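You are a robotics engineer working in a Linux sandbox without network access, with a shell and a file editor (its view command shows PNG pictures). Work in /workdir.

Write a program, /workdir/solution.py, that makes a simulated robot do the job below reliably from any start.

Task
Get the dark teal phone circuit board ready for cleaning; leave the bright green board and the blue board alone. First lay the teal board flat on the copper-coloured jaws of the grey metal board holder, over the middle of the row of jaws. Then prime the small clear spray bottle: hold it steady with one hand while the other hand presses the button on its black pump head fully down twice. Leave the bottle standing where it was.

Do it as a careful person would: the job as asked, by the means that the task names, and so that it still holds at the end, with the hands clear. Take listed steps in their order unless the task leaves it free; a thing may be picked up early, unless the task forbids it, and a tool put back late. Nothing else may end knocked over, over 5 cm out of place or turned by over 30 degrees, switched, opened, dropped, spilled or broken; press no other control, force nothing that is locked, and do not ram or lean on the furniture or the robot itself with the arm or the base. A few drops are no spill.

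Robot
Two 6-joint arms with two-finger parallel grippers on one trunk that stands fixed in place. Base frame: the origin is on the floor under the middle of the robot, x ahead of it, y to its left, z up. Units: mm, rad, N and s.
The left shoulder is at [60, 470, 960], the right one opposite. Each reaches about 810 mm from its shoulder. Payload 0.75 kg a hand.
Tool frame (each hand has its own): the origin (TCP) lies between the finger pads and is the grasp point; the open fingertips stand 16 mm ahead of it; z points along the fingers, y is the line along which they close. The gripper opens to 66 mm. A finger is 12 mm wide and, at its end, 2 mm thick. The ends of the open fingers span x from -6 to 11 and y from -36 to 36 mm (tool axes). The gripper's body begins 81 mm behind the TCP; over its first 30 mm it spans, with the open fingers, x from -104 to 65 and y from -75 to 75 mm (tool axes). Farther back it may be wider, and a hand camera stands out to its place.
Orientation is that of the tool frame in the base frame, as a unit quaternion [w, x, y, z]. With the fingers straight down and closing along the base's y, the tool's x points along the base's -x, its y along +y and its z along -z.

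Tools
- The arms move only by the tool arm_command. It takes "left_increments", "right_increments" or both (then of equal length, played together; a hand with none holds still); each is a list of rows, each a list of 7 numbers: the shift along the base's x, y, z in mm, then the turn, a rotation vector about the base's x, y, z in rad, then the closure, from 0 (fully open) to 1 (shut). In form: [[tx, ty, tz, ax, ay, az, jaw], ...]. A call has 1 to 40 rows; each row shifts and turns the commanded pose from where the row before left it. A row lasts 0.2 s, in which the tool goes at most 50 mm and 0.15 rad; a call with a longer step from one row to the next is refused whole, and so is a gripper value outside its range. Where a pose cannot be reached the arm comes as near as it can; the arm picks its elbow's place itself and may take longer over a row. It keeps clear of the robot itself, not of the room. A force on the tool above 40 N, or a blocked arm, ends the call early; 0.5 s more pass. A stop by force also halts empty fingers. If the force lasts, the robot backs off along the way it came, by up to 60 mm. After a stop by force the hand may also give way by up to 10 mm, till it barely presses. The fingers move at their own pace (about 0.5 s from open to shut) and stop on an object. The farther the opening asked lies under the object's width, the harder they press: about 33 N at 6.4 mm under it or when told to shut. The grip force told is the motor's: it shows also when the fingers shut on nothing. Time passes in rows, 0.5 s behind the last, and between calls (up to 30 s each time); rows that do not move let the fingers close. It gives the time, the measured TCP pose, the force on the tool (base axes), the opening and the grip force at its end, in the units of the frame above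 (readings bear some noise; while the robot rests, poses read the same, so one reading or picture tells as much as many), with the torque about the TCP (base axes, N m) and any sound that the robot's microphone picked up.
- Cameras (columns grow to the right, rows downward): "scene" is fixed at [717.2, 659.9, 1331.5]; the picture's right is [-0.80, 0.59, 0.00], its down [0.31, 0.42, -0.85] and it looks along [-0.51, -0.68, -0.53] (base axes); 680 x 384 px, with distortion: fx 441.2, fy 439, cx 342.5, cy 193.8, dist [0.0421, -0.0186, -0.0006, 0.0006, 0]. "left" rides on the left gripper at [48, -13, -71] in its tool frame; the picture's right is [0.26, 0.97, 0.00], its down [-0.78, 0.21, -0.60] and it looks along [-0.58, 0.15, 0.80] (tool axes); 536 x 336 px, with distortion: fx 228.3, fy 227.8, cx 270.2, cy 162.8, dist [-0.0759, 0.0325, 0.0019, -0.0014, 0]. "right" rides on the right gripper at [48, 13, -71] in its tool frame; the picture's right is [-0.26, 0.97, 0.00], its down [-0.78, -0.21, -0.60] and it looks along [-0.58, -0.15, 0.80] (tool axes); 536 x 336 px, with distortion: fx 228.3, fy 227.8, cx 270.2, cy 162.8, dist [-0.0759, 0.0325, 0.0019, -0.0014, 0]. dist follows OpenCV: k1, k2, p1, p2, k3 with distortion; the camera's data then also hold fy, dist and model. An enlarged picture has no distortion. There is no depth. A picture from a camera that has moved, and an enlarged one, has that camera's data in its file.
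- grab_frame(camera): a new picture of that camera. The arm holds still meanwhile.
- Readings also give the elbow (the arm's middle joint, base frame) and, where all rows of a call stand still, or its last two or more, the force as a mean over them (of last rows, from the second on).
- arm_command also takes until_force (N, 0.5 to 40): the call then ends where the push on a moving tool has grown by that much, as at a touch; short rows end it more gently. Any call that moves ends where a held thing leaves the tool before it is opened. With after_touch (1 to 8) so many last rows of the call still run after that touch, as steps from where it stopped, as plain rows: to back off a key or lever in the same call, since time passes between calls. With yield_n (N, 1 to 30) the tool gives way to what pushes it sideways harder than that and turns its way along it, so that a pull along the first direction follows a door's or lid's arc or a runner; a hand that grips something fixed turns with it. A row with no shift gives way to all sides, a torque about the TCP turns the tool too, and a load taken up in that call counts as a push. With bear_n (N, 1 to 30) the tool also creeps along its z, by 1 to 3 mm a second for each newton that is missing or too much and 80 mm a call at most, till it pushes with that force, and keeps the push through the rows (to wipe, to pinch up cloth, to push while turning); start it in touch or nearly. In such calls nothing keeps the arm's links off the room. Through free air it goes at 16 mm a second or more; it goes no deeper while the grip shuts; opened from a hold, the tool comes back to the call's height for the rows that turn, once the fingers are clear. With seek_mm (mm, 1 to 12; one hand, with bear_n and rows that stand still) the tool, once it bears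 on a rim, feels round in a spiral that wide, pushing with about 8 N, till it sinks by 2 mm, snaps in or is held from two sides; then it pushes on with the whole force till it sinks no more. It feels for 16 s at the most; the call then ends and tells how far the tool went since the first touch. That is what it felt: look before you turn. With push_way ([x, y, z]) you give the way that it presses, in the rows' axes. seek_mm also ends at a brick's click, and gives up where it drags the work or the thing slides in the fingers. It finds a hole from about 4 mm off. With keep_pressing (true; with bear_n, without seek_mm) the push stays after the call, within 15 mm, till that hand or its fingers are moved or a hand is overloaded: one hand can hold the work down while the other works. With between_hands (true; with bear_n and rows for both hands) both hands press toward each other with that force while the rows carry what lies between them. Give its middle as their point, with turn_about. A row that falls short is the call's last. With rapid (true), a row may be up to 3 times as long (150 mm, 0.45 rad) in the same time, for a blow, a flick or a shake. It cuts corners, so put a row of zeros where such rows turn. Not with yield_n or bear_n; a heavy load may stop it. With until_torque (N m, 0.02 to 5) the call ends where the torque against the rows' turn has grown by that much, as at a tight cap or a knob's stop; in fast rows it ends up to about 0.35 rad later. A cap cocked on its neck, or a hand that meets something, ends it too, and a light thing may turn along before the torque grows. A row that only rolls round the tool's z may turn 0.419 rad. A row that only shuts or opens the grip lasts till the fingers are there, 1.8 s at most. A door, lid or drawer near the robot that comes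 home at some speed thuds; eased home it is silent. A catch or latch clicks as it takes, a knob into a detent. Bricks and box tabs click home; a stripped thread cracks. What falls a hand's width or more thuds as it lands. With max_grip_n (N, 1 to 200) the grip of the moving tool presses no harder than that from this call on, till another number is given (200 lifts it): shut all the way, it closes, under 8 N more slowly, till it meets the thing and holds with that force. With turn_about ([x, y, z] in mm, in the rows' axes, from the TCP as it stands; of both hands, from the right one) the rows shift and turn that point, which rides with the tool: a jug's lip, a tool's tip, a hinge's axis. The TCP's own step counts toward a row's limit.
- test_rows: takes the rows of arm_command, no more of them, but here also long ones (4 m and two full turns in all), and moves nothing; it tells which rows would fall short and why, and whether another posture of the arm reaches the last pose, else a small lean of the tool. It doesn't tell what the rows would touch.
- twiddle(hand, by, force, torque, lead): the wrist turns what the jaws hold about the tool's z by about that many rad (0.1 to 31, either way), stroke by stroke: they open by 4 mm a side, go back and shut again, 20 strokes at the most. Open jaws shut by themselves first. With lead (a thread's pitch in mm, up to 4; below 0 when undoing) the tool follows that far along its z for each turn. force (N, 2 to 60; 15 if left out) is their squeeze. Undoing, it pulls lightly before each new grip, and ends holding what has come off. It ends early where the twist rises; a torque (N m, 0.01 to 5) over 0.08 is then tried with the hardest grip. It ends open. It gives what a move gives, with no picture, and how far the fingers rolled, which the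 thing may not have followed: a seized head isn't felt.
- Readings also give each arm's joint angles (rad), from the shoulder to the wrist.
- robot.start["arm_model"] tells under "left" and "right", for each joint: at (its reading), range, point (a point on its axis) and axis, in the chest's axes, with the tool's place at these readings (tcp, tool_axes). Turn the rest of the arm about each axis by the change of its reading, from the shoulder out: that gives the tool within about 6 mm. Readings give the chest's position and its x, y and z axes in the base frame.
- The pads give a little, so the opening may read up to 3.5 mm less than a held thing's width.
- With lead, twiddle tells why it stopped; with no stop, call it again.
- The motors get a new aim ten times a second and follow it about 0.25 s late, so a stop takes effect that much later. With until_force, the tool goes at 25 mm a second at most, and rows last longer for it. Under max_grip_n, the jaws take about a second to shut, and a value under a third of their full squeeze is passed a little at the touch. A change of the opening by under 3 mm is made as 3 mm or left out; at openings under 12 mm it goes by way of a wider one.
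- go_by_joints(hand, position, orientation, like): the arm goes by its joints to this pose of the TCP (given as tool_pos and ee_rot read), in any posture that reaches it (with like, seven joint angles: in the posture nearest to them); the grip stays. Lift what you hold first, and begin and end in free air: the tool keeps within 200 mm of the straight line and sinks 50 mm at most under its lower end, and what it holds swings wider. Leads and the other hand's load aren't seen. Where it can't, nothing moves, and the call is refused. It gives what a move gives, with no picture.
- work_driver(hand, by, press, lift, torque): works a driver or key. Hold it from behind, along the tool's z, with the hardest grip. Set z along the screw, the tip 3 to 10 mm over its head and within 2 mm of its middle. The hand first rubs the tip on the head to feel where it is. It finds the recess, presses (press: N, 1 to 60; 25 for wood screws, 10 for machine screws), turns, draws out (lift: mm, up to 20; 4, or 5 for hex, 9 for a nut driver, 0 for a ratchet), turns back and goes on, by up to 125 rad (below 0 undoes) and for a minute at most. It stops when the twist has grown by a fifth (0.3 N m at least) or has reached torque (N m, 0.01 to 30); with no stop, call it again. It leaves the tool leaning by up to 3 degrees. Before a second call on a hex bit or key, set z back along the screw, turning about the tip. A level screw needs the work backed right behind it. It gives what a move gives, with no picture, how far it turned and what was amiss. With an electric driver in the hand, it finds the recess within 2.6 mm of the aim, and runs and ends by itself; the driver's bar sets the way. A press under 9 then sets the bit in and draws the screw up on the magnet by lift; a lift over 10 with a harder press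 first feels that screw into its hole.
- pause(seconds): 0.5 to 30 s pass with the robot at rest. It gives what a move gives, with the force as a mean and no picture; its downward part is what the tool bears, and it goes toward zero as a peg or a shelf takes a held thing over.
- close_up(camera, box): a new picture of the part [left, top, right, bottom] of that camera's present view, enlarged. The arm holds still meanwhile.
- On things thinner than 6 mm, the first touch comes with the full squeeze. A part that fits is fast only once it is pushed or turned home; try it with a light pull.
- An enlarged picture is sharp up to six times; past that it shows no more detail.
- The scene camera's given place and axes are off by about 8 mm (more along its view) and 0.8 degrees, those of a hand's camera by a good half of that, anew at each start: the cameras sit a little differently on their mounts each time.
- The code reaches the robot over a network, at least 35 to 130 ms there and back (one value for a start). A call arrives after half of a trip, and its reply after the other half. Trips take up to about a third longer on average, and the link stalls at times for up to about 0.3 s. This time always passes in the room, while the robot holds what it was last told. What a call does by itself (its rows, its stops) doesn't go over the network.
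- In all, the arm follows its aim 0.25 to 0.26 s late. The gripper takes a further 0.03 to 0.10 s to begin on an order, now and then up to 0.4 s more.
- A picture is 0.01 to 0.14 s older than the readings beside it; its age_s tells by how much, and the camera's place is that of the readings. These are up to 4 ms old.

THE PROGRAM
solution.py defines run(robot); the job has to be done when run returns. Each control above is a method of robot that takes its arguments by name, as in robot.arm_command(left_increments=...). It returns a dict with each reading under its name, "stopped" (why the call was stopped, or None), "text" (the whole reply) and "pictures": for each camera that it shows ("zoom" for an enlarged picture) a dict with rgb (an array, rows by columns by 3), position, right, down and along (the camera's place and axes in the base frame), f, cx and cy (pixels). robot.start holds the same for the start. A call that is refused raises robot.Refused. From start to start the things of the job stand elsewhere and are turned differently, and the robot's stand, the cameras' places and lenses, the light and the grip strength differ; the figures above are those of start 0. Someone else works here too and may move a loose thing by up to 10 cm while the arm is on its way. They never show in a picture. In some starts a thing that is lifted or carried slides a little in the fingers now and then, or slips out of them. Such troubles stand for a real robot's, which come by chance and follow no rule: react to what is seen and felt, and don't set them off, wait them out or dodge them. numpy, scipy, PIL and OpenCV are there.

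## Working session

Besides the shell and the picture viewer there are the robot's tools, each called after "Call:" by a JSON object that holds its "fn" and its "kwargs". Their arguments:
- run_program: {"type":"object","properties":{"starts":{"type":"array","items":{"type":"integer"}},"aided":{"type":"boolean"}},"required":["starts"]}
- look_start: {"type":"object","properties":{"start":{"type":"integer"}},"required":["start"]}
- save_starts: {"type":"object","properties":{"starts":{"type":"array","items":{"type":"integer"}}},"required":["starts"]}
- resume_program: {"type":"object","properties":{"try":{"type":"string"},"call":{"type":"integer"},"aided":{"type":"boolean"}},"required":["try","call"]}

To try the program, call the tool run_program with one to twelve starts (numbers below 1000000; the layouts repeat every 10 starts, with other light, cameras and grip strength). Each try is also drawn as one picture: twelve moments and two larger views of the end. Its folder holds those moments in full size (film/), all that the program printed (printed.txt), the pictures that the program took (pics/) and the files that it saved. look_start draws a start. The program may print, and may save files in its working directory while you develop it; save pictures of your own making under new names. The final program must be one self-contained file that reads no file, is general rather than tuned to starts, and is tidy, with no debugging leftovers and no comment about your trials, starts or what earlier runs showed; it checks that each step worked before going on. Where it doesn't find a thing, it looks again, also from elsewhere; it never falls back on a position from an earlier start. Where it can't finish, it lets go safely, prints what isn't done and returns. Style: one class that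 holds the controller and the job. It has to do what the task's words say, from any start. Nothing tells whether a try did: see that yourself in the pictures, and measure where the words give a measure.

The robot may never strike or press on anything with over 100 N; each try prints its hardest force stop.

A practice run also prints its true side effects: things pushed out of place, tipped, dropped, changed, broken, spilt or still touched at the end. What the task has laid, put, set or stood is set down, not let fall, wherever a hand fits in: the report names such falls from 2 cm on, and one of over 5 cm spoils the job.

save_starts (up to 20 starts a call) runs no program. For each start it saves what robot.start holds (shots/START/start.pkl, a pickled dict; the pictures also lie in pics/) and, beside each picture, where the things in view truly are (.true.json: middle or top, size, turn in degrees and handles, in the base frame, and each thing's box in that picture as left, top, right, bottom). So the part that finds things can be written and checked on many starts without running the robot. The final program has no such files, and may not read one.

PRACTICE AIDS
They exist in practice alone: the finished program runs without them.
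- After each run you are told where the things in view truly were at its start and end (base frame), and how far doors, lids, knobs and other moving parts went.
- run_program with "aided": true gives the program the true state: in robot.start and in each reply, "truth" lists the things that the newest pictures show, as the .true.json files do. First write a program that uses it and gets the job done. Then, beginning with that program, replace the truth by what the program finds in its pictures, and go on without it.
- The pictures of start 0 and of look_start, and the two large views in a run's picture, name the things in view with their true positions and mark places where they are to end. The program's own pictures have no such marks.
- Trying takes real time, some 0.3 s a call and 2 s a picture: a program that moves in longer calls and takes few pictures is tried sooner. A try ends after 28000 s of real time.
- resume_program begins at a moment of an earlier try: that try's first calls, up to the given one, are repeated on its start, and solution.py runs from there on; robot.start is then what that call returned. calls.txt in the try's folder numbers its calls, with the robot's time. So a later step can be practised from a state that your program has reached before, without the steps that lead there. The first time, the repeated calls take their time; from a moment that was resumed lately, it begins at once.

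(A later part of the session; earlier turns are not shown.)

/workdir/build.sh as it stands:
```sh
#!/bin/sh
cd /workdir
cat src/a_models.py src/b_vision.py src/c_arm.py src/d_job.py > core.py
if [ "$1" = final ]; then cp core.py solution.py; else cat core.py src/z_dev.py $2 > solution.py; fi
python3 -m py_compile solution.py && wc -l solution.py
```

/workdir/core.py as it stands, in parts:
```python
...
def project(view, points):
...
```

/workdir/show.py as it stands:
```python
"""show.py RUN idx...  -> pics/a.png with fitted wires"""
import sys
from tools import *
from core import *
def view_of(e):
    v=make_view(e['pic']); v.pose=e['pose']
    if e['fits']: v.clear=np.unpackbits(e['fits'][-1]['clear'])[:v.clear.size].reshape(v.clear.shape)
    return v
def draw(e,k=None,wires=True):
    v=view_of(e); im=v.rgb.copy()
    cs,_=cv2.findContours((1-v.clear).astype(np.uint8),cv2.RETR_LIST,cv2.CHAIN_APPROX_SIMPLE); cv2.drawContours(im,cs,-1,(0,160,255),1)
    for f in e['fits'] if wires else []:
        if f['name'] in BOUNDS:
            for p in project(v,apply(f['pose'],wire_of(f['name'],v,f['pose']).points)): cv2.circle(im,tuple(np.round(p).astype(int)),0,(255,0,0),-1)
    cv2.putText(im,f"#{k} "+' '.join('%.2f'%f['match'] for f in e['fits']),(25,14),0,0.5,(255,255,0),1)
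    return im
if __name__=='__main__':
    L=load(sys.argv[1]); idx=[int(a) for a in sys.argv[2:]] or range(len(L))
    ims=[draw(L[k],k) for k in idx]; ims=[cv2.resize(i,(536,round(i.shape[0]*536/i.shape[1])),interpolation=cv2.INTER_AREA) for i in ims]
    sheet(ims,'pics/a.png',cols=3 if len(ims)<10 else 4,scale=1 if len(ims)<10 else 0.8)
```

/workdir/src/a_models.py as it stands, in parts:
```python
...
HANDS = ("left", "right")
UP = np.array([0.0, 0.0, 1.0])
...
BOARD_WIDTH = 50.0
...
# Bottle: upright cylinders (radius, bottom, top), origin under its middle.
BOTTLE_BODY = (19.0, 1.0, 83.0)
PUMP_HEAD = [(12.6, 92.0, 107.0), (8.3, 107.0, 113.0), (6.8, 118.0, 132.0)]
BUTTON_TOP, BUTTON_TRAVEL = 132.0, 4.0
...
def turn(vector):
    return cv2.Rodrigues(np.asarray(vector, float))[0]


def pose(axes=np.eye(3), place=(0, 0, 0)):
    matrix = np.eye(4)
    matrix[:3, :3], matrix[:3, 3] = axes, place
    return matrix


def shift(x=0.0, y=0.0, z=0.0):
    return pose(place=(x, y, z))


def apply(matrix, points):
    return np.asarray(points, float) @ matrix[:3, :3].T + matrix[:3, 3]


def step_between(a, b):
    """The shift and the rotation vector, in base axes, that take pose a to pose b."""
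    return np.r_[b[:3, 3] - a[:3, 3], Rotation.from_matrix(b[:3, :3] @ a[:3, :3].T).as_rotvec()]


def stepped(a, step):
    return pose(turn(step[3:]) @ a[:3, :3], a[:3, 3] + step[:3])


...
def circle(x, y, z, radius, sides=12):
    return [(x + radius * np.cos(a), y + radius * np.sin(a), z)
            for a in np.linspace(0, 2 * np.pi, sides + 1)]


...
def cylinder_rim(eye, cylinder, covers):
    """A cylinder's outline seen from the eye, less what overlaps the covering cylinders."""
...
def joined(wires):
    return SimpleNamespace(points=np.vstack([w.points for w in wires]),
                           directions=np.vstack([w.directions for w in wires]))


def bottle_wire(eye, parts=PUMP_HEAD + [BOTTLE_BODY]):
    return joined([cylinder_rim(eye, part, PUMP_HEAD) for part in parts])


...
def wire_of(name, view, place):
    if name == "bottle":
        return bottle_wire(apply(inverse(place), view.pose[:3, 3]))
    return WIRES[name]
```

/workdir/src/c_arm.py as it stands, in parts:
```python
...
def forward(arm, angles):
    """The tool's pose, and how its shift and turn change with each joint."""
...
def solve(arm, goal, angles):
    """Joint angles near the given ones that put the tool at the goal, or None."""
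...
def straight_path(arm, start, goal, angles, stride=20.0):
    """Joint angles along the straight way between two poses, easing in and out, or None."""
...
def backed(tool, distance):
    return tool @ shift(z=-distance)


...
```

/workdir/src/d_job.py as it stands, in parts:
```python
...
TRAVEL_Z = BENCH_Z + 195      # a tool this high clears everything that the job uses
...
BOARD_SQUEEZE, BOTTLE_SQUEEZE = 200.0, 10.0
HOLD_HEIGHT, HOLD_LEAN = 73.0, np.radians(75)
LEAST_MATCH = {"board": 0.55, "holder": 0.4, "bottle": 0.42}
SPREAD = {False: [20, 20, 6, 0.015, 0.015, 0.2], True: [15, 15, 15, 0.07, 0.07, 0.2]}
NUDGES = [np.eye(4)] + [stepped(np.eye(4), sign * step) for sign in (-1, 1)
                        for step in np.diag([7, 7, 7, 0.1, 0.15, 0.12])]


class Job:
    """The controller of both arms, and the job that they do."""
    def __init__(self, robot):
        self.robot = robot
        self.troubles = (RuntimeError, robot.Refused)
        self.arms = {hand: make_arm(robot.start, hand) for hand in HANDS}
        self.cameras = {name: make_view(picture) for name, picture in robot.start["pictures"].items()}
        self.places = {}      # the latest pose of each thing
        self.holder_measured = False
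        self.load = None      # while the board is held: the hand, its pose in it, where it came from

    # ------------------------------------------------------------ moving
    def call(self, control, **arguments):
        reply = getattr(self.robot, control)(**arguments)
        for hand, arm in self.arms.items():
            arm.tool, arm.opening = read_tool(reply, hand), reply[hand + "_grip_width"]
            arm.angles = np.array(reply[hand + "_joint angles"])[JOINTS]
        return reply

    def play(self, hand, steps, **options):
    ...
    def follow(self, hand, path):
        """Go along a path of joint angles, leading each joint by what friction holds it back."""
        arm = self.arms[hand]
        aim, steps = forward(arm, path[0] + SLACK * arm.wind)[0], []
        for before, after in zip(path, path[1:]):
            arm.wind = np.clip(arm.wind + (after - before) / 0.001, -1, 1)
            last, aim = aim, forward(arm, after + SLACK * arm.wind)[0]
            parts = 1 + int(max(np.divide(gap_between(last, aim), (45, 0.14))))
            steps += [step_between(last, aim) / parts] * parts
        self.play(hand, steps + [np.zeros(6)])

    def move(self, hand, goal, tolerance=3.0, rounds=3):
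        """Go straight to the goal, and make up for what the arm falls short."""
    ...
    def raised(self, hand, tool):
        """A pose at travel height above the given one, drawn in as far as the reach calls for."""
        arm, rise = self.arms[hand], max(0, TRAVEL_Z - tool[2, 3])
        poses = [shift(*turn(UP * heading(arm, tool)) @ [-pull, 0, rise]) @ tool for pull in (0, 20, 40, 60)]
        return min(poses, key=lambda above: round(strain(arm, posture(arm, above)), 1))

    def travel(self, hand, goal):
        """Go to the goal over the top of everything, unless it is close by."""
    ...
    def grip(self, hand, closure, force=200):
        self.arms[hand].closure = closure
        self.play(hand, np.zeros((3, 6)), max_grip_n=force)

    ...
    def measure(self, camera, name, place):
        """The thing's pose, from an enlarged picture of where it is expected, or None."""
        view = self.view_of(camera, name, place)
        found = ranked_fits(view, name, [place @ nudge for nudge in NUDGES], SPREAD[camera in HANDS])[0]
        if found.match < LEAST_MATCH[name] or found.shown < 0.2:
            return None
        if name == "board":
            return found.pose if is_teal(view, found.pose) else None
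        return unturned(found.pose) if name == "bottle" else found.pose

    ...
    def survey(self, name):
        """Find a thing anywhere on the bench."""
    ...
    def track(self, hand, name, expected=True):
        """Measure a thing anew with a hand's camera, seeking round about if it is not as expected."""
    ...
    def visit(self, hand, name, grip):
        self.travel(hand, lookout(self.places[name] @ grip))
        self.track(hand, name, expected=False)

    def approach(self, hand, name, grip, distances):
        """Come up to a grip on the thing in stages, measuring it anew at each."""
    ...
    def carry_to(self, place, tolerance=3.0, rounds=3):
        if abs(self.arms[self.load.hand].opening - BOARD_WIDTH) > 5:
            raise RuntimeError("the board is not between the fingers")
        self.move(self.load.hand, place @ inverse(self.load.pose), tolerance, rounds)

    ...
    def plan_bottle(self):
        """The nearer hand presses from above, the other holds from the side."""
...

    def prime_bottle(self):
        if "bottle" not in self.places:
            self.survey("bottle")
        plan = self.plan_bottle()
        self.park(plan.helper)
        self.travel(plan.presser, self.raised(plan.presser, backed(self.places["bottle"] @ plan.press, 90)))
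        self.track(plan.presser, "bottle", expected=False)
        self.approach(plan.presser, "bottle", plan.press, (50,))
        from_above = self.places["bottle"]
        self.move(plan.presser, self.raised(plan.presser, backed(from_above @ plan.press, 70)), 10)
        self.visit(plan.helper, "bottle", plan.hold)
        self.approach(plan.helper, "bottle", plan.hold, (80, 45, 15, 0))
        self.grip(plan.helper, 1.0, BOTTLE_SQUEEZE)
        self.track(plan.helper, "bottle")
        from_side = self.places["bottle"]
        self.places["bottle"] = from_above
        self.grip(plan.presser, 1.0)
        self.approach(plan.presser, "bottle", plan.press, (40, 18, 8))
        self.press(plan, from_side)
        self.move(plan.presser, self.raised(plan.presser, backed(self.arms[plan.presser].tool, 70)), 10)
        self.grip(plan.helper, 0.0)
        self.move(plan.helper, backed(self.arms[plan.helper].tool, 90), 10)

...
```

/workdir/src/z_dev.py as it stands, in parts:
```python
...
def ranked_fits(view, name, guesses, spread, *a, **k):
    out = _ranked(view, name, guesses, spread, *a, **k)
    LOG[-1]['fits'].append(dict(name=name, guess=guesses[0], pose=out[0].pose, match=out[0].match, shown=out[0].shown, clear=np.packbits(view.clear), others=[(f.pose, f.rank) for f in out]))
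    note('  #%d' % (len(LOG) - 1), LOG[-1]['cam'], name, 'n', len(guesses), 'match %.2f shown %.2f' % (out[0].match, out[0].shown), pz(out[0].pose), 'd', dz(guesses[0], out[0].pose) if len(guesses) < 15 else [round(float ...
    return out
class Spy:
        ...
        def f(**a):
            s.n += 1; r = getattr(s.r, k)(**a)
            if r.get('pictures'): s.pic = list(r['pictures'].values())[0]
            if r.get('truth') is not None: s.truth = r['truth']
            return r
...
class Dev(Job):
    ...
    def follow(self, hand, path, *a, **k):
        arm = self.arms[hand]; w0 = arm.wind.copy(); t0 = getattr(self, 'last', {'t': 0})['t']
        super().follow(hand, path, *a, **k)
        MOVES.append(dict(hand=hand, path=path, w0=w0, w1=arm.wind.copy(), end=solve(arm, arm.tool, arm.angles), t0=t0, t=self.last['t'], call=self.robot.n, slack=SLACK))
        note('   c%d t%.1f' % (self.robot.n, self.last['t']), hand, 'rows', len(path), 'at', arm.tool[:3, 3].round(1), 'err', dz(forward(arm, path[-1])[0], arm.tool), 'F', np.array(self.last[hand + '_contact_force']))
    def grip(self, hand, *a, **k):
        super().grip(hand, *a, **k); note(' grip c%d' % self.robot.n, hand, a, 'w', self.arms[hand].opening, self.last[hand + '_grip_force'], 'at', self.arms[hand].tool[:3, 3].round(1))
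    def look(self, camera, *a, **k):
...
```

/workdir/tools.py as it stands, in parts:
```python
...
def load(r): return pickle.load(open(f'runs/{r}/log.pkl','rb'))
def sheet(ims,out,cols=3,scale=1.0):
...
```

View /workdir/pics/a.png

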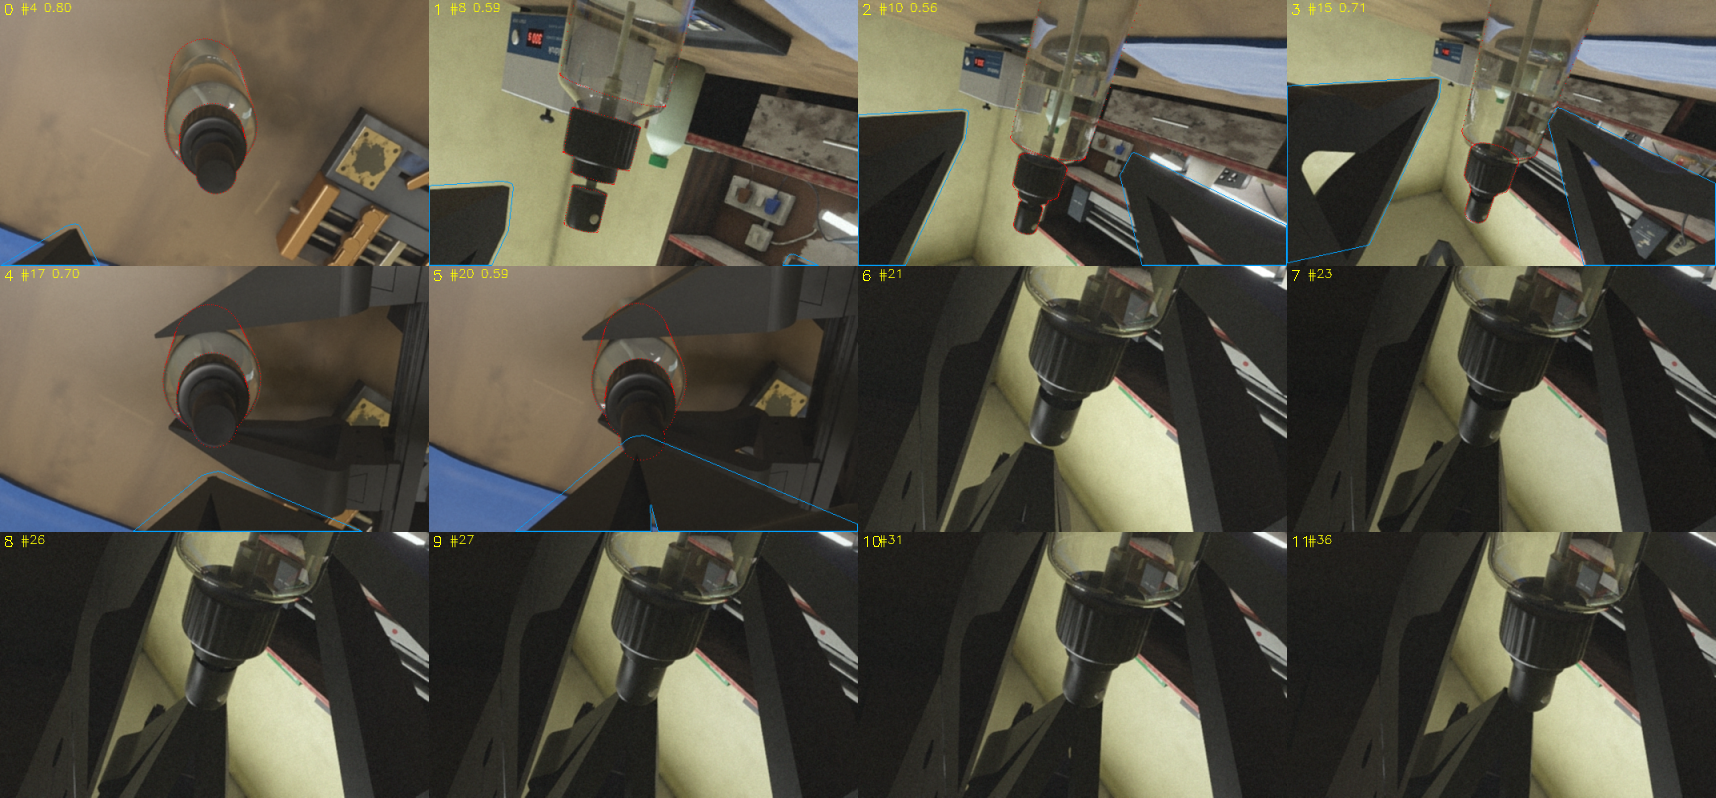

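```bash
cd /workdir && ./build.sh dev src/exp1.py >/dev/null && python3 - <<'E'
from show import *
L=load('010_start1'); ims=[]
for k in (8,9,12,4):
    e=L[k]; v=view_of(e); f=e['fits'][-1]; P=project(v,apply(f['pose'],wire_of('bottle',v,f['pose']).points))
    im=(255*(v.rgb/255.)**0.6).astype(np.uint8); S=3
    im=cv2.resize(im,None,fx=S,fy=S,interpolation=cv2.INTER_CUBIC)
    for p in P: cv2.circle(im,tuple(np.round((p+0.5)*S-0.5).astype(int)),1,(255,0,0),-1)
    c=int(P[:,0].mean()*S); ims.append(im[:,max(0,c-230):c+230])
sheet(ims,'pics/a.png',cols=4,scale=0.9)
E
```

```text
(no output)
```

View /workdir/pics/a.png

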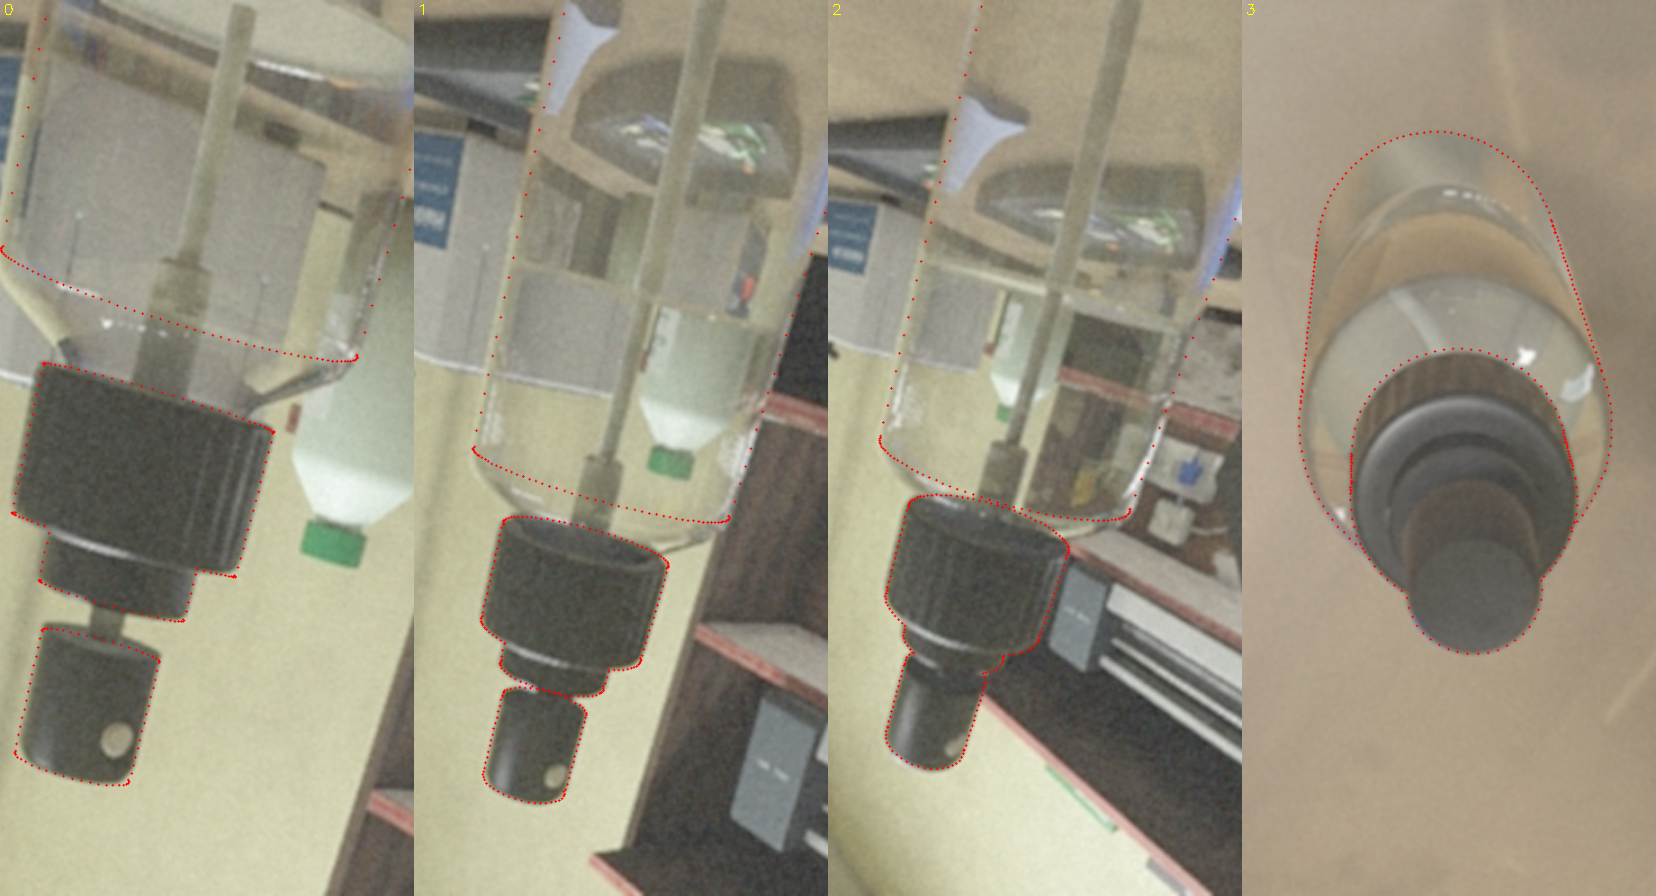

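```bash
cd /workdir && python3 - <<'E'
p='src/a_models.py'; s=open(p).read()
s=s.replace("BOTTLE_BODY = (19.0, 1.0, 83.0)\n","BOTTLE_BODY, BOTTLE_SHOULDER = (19.0, 1.0, 83.0), (17.0, 83.0, 88.0)\n")
s=s.replace('''def bottle_wire(eye, parts=PUMP_HEAD + [BOTTLE_BODY]):
    return joined([cylinder_rim(eye, part, PUMP_HEAD) for part in parts])
''','''def bottle_wire(eye):
    return joined([cylinder_rim(eye, part, PUMP_HEAD) for part in PUMP_HEAD]
                  + [cylinder_rim(eye, BOTTLE_BODY, PUMP_HEAD + [BOTTLE_SHOULDER])])
''')
open(p,'w').write(s)

p='src/d_job.py'; s=open(p).read()
s=s.replace('''        reply = getattr(self.robot, control)(**arguments)
        for hand''','''        reply = getattr(self.robot, control)(**arguments)
        self.clicks += "click" in reply["text"]
        for hand''')
s=s.replace("        self.holder_measured = False\n","        self.holder_measured = False\n        self.clicks = self.presses = 0\n")
s=s.replace('''        self.play(hand, steps + [np.zeros(6)])''','''        return self.play(hand, steps + [np.zeros(6)])''')
s=s.replace('''        found = ranked_fits(view, name, [place @ nudge for nudge in NUDGES], SPREAD[camera in HANDS])[0]
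''','''        guesses = [place @ nudge for nudge in (SHIFTS if name == "bottle" else SHIFTS + TURNS)]
        found = ranked_fits(view, name, guesses, SPREAD[camera in HANDS])[0]
''')
s=s.replace('''NUDGES = [np.eye(4)] + [stepped(np.eye(4), sign * step) for sign in (-1, 1)
                        for step in np.diag([7, 7, 7, 0.1, 0.15, 0.12])]
''','''SHIFTS = [np.eye(4)] + [pose(place=sign * step) for sign in (-1, 1) for step in 7 * np.eye(3)]
TURNS = [pose(turn(sign * step)) for sign in (-1, 1) for step in 0.13 * np.eye(3)]
''')
s=s.replace("HOLD_HEIGHT, HOLD_LEAN =","PRESS_STEP, PRESS_LIMIT = 4.0, 33.0\nHOLD_HEIGHT, HOLD_LEAN =")
a=s.index("    def prime_bottle(")
s=s[:a]+'''    def hold_bottle(self, plan):
        self.visit(plan.helper, "bottle", plan.hold)
        self.approach(plan.helper, "bottle", plan.hold, (70, 35, 0))
        self.grip(plan.helper, 1.0, BOTTLE_SQUEEZE)

    def press_button(self, plan):
        """Bear down step by step till the pump clicks home, then let it come up again.

        The shoulder and elbow make the force; the wrist keeps the fingertips over the button.
        """
        if abs(self.arms[plan.helper].opening - 2 * BOTTLE_BODY[0]) > 7:
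            raise RuntimeError("the bottle is not held")
        hand, arm = plan.presser, self.arms[plan.presser]
        top = self.places["bottle"] @ plan.press
        self.move(hand, top, 2, 2)
        rest, aim, clicks, home = arm.tool, arm.angles, self.clicks, False
        way_back = straight_path(arm, rest, backed(top, 12), aim)
        if way_back is None:
            raise RuntimeError("the pressing hand is at the end of its reach")
        for _ in range(16):
            home = self.clicks > clicks
            jacobian, miss = forward(arm, arm.angles)[1], step_between(arm.tool, top)
            change = np.linalg.solve(jacobian, [0, 0, -PRESS_STEP, 0, 0, 0]) * [1, 1, 1, 0, 0, 0]
            change[3:5] = np.linalg.solve(jacobian[:2, 3:5], miss[:2])
            try:
                reply = self.follow(hand, [aim, aim + change / 2, aim + change])
            finally:
                self.presses += self.clicks > clicks and not home
            aim = aim + change
            depth, force = top[2, 3] - arm.tool[2, 3], reply[hand + "_contact_force"][2]
            if home or force > PRESS_LIMIT or depth > 3 * BUTTON_TRAVEL:
                break
        self.follow(hand, np.vstack([np.linspace(aim, way_back[0], 4)[:-1], way_back]))
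        if self.clicks == clicks:
            raise RuntimeError("the button did not click home")

    def prime_bottle(self):
        if "bottle" not in self.places:
            self.survey("bottle")
        plan = self.plan_bottle()
        self.travel(plan.helper, self.raised(plan.helper, backed(self.places["bottle"] @ plan.hold, 130)))
        self.travel(plan.presser, self.raised(plan.presser, backed(self.places["bottle"] @ plan.press, 90)))
        self.track(plan.presser, "bottle", expected=False)
        from_above = self.places["bottle"]
        self.hold_bottle(plan)
        self.places["bottle"] = from_above
        self.grip(plan.presser, 1.0)
        self.approach(plan.presser, "bottle", plan.press, (50, 25))
        while self.presses < 2:
            self.approach(plan.presser, "bottle", plan.press, (12,))
            self.press_button(plan)
        self.let_go()

    # ------------------------------------------------------------ the whole job

    def let_go(self):
        """Put down what is held and draw both hands back, the upper one first."""
        if self.load:
            load, arm = self.load, self.arms[self.load.hand]
            if abs(arm.opening - BOARD_WIDTH) < 5:
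                self.carry_to(shift(z=max(0, (arm.tool @ load.pose - load.origin)[2, 3])) @ load.origin, 5)
                self.carry_to(shift(z=1) @ load.origin, 2, 2)
            self.load, self.places["board"] = None, arm.tool @ load.pose
            self.places["board"][2, 3] = load.origin[2, 3]
        for hand in sorted(HANDS, key=lambda hand: -self.arms[hand].tool[2, 3]):
            arm = self.arms[hand]
            if arm.closure == 1 and arm.opening > 10:
                self.grip(hand, 0.0)
            if arm.tool[2, 3] < TRAVEL_Z - 20:
                self.move(hand, backed(arm.tool, 70), 15, 2)
            if arm.closure:
                self.grip(hand, 0.0)

    def recover(self):
        self.let_go()

    def attempt(self, step, tries):
        for _ in range(tries):
            try:
                step()
                return True
            except self.troubles as trouble:
                print("Starting this step again:", str(trouble)[:90])
                self.recover()
        return False

    def run(self):
        self.attempt(self.lay_board, 8)
        self.attempt(self.prime_bottle, 3)


def run(robot):
    Job(robot).run()
'''
open(p,'w').write(s)
p='src/z_dev.py'; s=open(p).read()
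s=s.replace("        super().follow(hand, path, *a, **k)\n","        reply = super().follow(hand, path, *a, **k); path = np.array(path)\n")
s=s.replace("np.array(self.last[hand + '_contact_force']))\n    def grip","np.array(self.last[hand + '_contact_force']))\n        return reply\n    def grip")
open(p,'w').write(s)
E
./build.sh && cat > refit.py <<'E'
import sys
from show import *
np.set_printoptions(precision=1)
L=load(sys.argv[1])
for k in map(int,sys.argv[2:]):
    e=L[k]; v=view_of(e); f=e['fits'][-1]
    r=ranked_fits(v,f['name'],[f['guess']@n for n in SHIFTS],SPREAD[True])[0]
    print(k,'%.2f'%r.match,apply(r.pose,[0,0,73]),apply(r.pose,[0,0,132]),np.degrees(np.cross(UP,r.pose[:3,2])))
E
python3 refit.py 010_start1 4 5 17 18 19 20 33 8 9 10 11 12 13 14 15 16
```

```text
1055 solution.py
4 0.76 [ 442.2 -108.9  809. ] [ 439.6 -105.   867.8] [-3.8 -2.6  0. ]
5 0.76 [ 440.4 -107.3  809.1] [ 437.9 -103.3  867.9] [-3.9 -2.4  0. ]
17 0.68 [ 438.1 -107.8  811.2] [ 434.7 -104.6  870. ] [-3.1 -3.2  0. ]
18 0.64 [ 437.5 -106.3  811.5] [ 432.3 -103.7  870.2] [-2.5 -5.   0. ]
19 0.59 [ 437.  -105.3  813.8] [ 432.4 -103.9  872.6] [-1.4 -4.5  0. ]
20 0.59 [ 436.6 -104.9  813.7] [ 431.5 -104.   872.4] [-0.9 -4.9  0. ]
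33 0.54 [ 436.9 -104.1  813.6] [ 432.3 -103.4  872.4] [-0.7 -4.5  0. ]
8 0.73 [ 423.  -110.3  806.9] [ 423.7 -110.8  865.9] [ 0.5  0.7 -0. ]
9 0.73 [ 424.8 -110.9  807.7] [ 423.9 -111.   866.7] [ 0.1 -0.9  0. ]
10 0.68 [ 427.  -110.   808.6] [ 426.5 -111.1  867.6] [ 1.1 -0.5  0. ]
11 0.66 [ 427.  -108.6  808.2] [ 426.2 -109.4  867.2] [ 0.8 -0.8  0. ]
12 0.75 [ 427.9 -108.   809.8] [ 428.4 -110.   868.8] [ 2.   0.4 -0. ]
13 0.70 [ 427.9 -108.3  809.9] [ 428.1 -110.1  868.9] [ 1.8  0.2 -0. ]
14 0.67 [ 428.3 -109.   810. ] [ 428.  -109.5  869. ] [ 0.5 -0.3  0. ]
15 0.71 [ 427.9 -107.8  810.1] [ 428.2 -109.9  869.1] [ 2.   0.3 -0. ]
16 0.73 [ 426.  -109.8  810.6] [ 425.5 -111.6  869.6] [ 1.8 -0.5  0. ]
```

Call:
{"fn": "run_program", "kwargs": {"starts": [2,7,0]}}

```text
start 2: the program ran to its end; ended at 149 s after 108 calls; force stops 0; side effects: none; picture: runs/011_start2/film.png
truly, at the start (base frame, mm): phone mainboard middle [523.0, 337.0, 742.0], turned 141.0 degrees; board holder jaws top [521.0, 50.0, 760.0], turned -90.0 degrees; small spray bottle middle [480.0, -100.0, 792.0], turned -90.0 degrees; spray button middle [480.0, -100.0, 865.0], slid to -0.0 (shut 0.0, open 4.0); spray pump head middle [480.0, -100.0, 800.0], turned -90.0 degrees; chip clamp slider middle [473.0, 95.0, 757.0], slid to 0.0 (shut 0.0, open 20.0); holder screw knob middle [521.0, 93.0, 751.0], turned to 0.0 degrees (shut -480.0, open 1920.0); chip clamp lever middle [469.0, 33.0, 757.0], turned to 0.0 degrees (shut 0.0, open 80.0); left holder jaw middle [521.0, 79.0, 757.0], slid to 0.0 (shut -4.0, open 16.0); circuit board holder middle [501.0, 50.0, 752.0], turned -90.0 degrees; right holder jaw middle [521.0, 21.0, 757.0], slid to -0.0 (shut -4.0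, open 16.0); cotton swab middle [688.0, 279.0, 742.0], turned -138.0 degrees
truly, at the end (base frame, mm): phone mainboard middle [522.0, 49.0, 766.0], turned 90.0 degrees; board holder jaws top [521.0, 50.0, 760.0], turned -90.0 degrees; small spray bottle middle [480.0, -100.0, 792.0], turned -90.0 degrees; spray button middle [480.0, -100.0, 865.0], slid to -0.0 (shut 0.0, open 4.0); spray pump head middle [480.0, -100.0, 800.0], turned -90.0 degrees; chip clamp lever middle [469.0, 33.0, 757.0], turned to 0.0 degrees (shut 0.0, open 80.0); right holder jaw middle [521.0, 21.0, 757.0], slid to -0.0 (shut -4.0, open 16.0); circuit board holder middle [501.0, 50.0, 752.0], turned -90.0 degrees; chip clamp slider middle [473.0, 95.0, 757.0], slid to 0.0 (shut 0.0, open 20.0); left holder jaw middle [521.0, 79.0, 757.0], slid to -0.0 (shut -4.0, open 16.0); holder screw knob middle [521.0, 93.0, 751.0], turned to -0.0 degrees (shut -480.0, open 1920.0); microfibre cloth middle [703.0, -102.0, 743.0], its own corners [[605.0, -9.0, 743.0], [609.0, -195.0, 743.0], [795.0, -192.0, 743.0], [791.0, -7.0, 743.0]], 100% lying open; flat precision screwdriver middle [756.0, 44.0, 746.0], turned 14.0 degrees; phone mainboard middle [635.0, -316.0, 746.0], turned -89.0 degrees; cross precision screwdriver middle [771.0, 90.0, 746.0], turned -6.0 degrees; board tray middle [665.0, -315.0, 747.0], turned -88.0 degrees
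truly, parts that move: spray button slides from 0 (shut) to 4 (open) mm: -0 at the start, -0 to 4.4 on the way, -0 at the end; chip clamp slider slides from 0 (shut) to 20 (open) mm: 0 at the start, 0 to 0 on the way, 0 at the end; holder screw knob turns from -480 (shut) to 1920 (open) degrees: 0 at the start, 0 to 0 on the way, -0 at the end; chip clamp lever turns from 0 (shut) to 80 (open) degrees: 0 at the start, 0 to 0 on the way, 0 at the end; left holder jaw slides from -4 (shut) to 16 (open) mm: 0 at the start, 0 to 0 on the way, -0 at the end; right holder jaw slides from -4 (shut) to 16 (open) mm: -0 at the start, -0 to -0 on the way, -0 at the end
Starting this step again: the left arm was stopped: stopped in row 5 (left hand): the held thing left the tool; the

start 7: the program ran to its end; ended at 122 s after 81 calls; force stops 0; side effects: none; picture: runs/011_start7/film.png
truly, at the start (base frame, mm): phone mainboard middle [307.0, 279.0, 742.0], turned -34.0 degrees; board holder jaws top [421.0, 100.0, 760.0], turned -90.0 degrees; small spray bottle middle [380.0, -50.0, 792.0], turned -90.0 degrees; spray button middle [380.0, -50.0, 865.0], slid to -0.0 (shut 0.0, open 4.0); spray pump head middle [380.0, -50.0, 800.0], turned -90.0 degrees; chip clamp lever middle [369.0, 83.0, 757.0], turned to 0.0 degrees (shut 0.0, open 80.0); right holder jaw middle [421.0, 71.0, 757.0], slid to -0.0 (shut -4.0, open 16.0); circuit board holder middle [401.0, 100.0, 752.0], turned -90.0 degrees; cotton swab middle [588.0, 330.0, 742.0], turned -138.0 degrees; left holder jaw middle [421.0, 129.0, 757.0], slid to 0.0 (shut -4.0, open 16.0); chip clamp slider middle [373.0, 146.0, 757.0], slid to 0.0 (shut 0.0, open 20.0); holder screw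 knob middle [421.0, 143.0, 751.0], turned to 0.0 degrees (shut -480.0, open 1920.0); microfibre cloth middle [603.0, -52.0, 743.0], its own corners [[505.0, 41.0, 743.0], [509.0, -145.0, 743.0], [695.0, -142.0, 743.0], [691.0, 44.0, 743.0]], 100% lying open; phone mainboard middle [535.0, -266.0, 746.0], turned -89.0 degrees; cotton swab middle [661.0, 300.0, 742.0], turned -66.0 degrees; higher capacity phone battery middle [538.0, 570.0, 742.0], turned -121.0 degrees
truly, at the end (base frame, mm): phone mainboard middle [421.0, 99.0, 766.0], turned 90.0 degrees; board holder jaws top [421.0, 100.0, 760.0], turned -90.0 degrees; small spray bottle middle [380.0, -50.0, 792.0], turned -90.0 degrees; spray button middle [380.0, -50.0, 865.0], slid to -0.0 (shut 0.0, open 4.0); spray pump head middle [380.0, -50.0, 800.0], turned -90.0 degrees; chip clamp lever middle [369.0, 83.0, 757.0], turned to 0.0 degrees (shut 0.0, open 80.0); chip clamp slider middle [373.0, 145.0, 757.0], slid to 0.0 (shut 0.0, open 20.0); circuit board holder middle [401.0, 100.0, 752.0], turned -90.0 degrees; right holder jaw middle [421.0, 71.0, 757.0], slid to -0.0 (shut -4.0, open 16.0); left holder jaw middle [421.0, 129.0, 757.0], slid to -0.0 (shut -4.0, open 16.0); holder screw knob middle [421.0, 143.0, 751.0], turned to -0.0 degrees (shut -480.0, open 1920.0); microfibre cloth middle [603.0, -52.0, 743.0], its own corners [[505.0, 41.0, 743.0], [509.0, -145.0, 743.0], [695.0, -142.0, 743.0], [691.0, 44.0, 743.0]], 100% lying open; phone mainboard middle [535.0, -266.0, 746.0], turned -89.0 degrees; board tray middle [565.0, -265.0, 747.0], turned -88.0 degrees; flat precision screwdriver middle [656.0, 94.0, 746.0], turned 14.0 degrees; phone mainboard middle [600.0, -264.0, 746.0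], turned -86.0 degrees
truly, parts that move: spray button slides from 0 (shut) to 4 (open) mm: -0 at the start, -0 to -0 on the way, -0 at the end; chip clamp lever turns from 0 (shut) to 80 (open) degrees: 0 at the start, 0 to 0 on the way, 0 at the end; right holder jaw slides from -4 (shut) to 16 (open) mm: -0 at the start, -0 to -0 on the way, -0 at the end; left holder jaw slides from -4 (shut) to 16 (open) mm: 0 at the start, 0 to 0 on the way, -0 at the end; chip clamp slider slides from 0 (shut) to 20 (open) mm: 0 at the start, 0 to 0 on the way, 0 at the end; holder screw knob turns from -480 (shut) to 1920 (open) degrees: 0 at the start, 0 to 0 on the way, -0 at the end
Starting this step again: the bottle is not where it was seen
Starting this step again: the bottle is not where it was seen
Starting this step again: the bottle is not where it was seen

start 0: the program ran to its end; ended at 126 s after 84 calls; force stops 0; side effects: none; picture: runs/011_start0/film.png
truly, at the start (base frame, mm): phone mainboard middle [354.0, 294.0, 742.0], turned 97.0 degrees; board holder jaws top [521.0, 100.0, 760.0], turned -90.0 degrees; small spray bottle middle [480.0, -50.0, 792.0], turned -90.0 degrees; spray button middle [480.0, -50.0, 865.0], slid to -0.0 (shut 0.0, open 4.0); spray pump head middle [480.0, -50.0, 800.0], turned -90.0 degrees; chip clamp slider middle [473.0, 146.0, 757.0], slid to 0.0 (shut 0.0, open 20.0); chip clamp lever middle [469.0, 83.0, 757.0], turned to 0.0 degrees (shut 0.0, open 80.0); left holder jaw middle [521.0, 129.0, 757.0], slid to 0.0 (shut -4.0, open 16.0); circuit board holder middle [501.0, 100.0, 752.0], turned -90.0 degrees; holder screw knob middle [521.0, 143.0, 751.0], turned to 0.0 degrees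 (shut -480.0, open 1920.0); right holder jaw middle [521.0, 71.0, 757.0], slid to -0.0 (shut -4.0, open 16.0)
truly, at the end (base frame, mm): phone mainboard middle [522.0, 100.0, 766.0], turned 90.0 degrees; board holder jaws top [521.0, 100.0, 760.0], turned -90.0 degrees; small spray bottle middle [480.0, -50.0, 792.0], turned -90.0 degrees; spray button middle [480.0, -50.0, 865.0], slid to -0.0 (shut 0.0, open 4.0); chip clamp slider middle [473.0, 145.0, 757.0], slid to 0.0 (shut 0.0, open 20.0); chip clamp lever middle [469.0, 83.0, 757.0], turned to 0.0 degrees (shut 0.0, open 80.0); spray pump head middle [480.0, -50.0, 800.0], turned -90.0 degrees; circuit board holder middle [500.0, 100.0, 752.0], turned -90.0 degrees; left holder jaw middle [521.0, 129.0, 757.0], slid to -0.0 (shut -4.0, open 16.0); holder screw knob middle [521.0, 143.0, 751.0], turned to -0.0 degrees (shut -480.0, open 1920.0); right holder jaw middle [521.0, 71.0, 757.0], slid to -0.0 (shut -4.0, open 16.0); phone mainboard middle [635.0, -266.0, 746.0], turned -89.0 degrees; microfibre cloth middle [703.0, -52.0, 743.0], its own corners [[605.0, 41.0, 743.0], [609.0, -145.0, 743.0], [795.0, -142.0, 743.0], [791.0, 44.0, 743.0]], 100% lying open; board tray middle [665.0, -265.0, 747.0], turned -88.0 degrees; flat precision screwdriver middle [756.0, 94.0, 746.0], turned 14.0 degrees; cross precision screwdriver middle [771.0, 140.0, 746.0], turned -6.0 degrees
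truly, parts that move: spray button slides from 0 (shut) to 4 (open) mm: -0 at the start, -0 to -0 on the way, -0 at the end; chip clamp slider slides from 0 (shut) to 20 (open) mm: 0 at the start, 0 to 0 on the way, 0 at the end; chip clamp lever turns from 0 (shut) to 80 (open) degrees: 0 at the start, 0 to 0 on the way, 0 at the end; left holder jaw slides from -4 (shut) to 16 (open) mm: 0 at the start, 0 to 0 on the way, -0 at the end; holder screw knob turns from -480 (shut) to 1920 (open) degrees: 0 at the start, 0 to 0 on the way, -0 at the end; right holder jaw slides from -4 (shut) to 16 (open) mm: -0 at the start, -0 to -0 on the way, -0 at the end
Starting this step again: the bottle is not where it was seen
Starting this step again: the bottle is not where it was seen
Starting this step again: the bottle has moved
```

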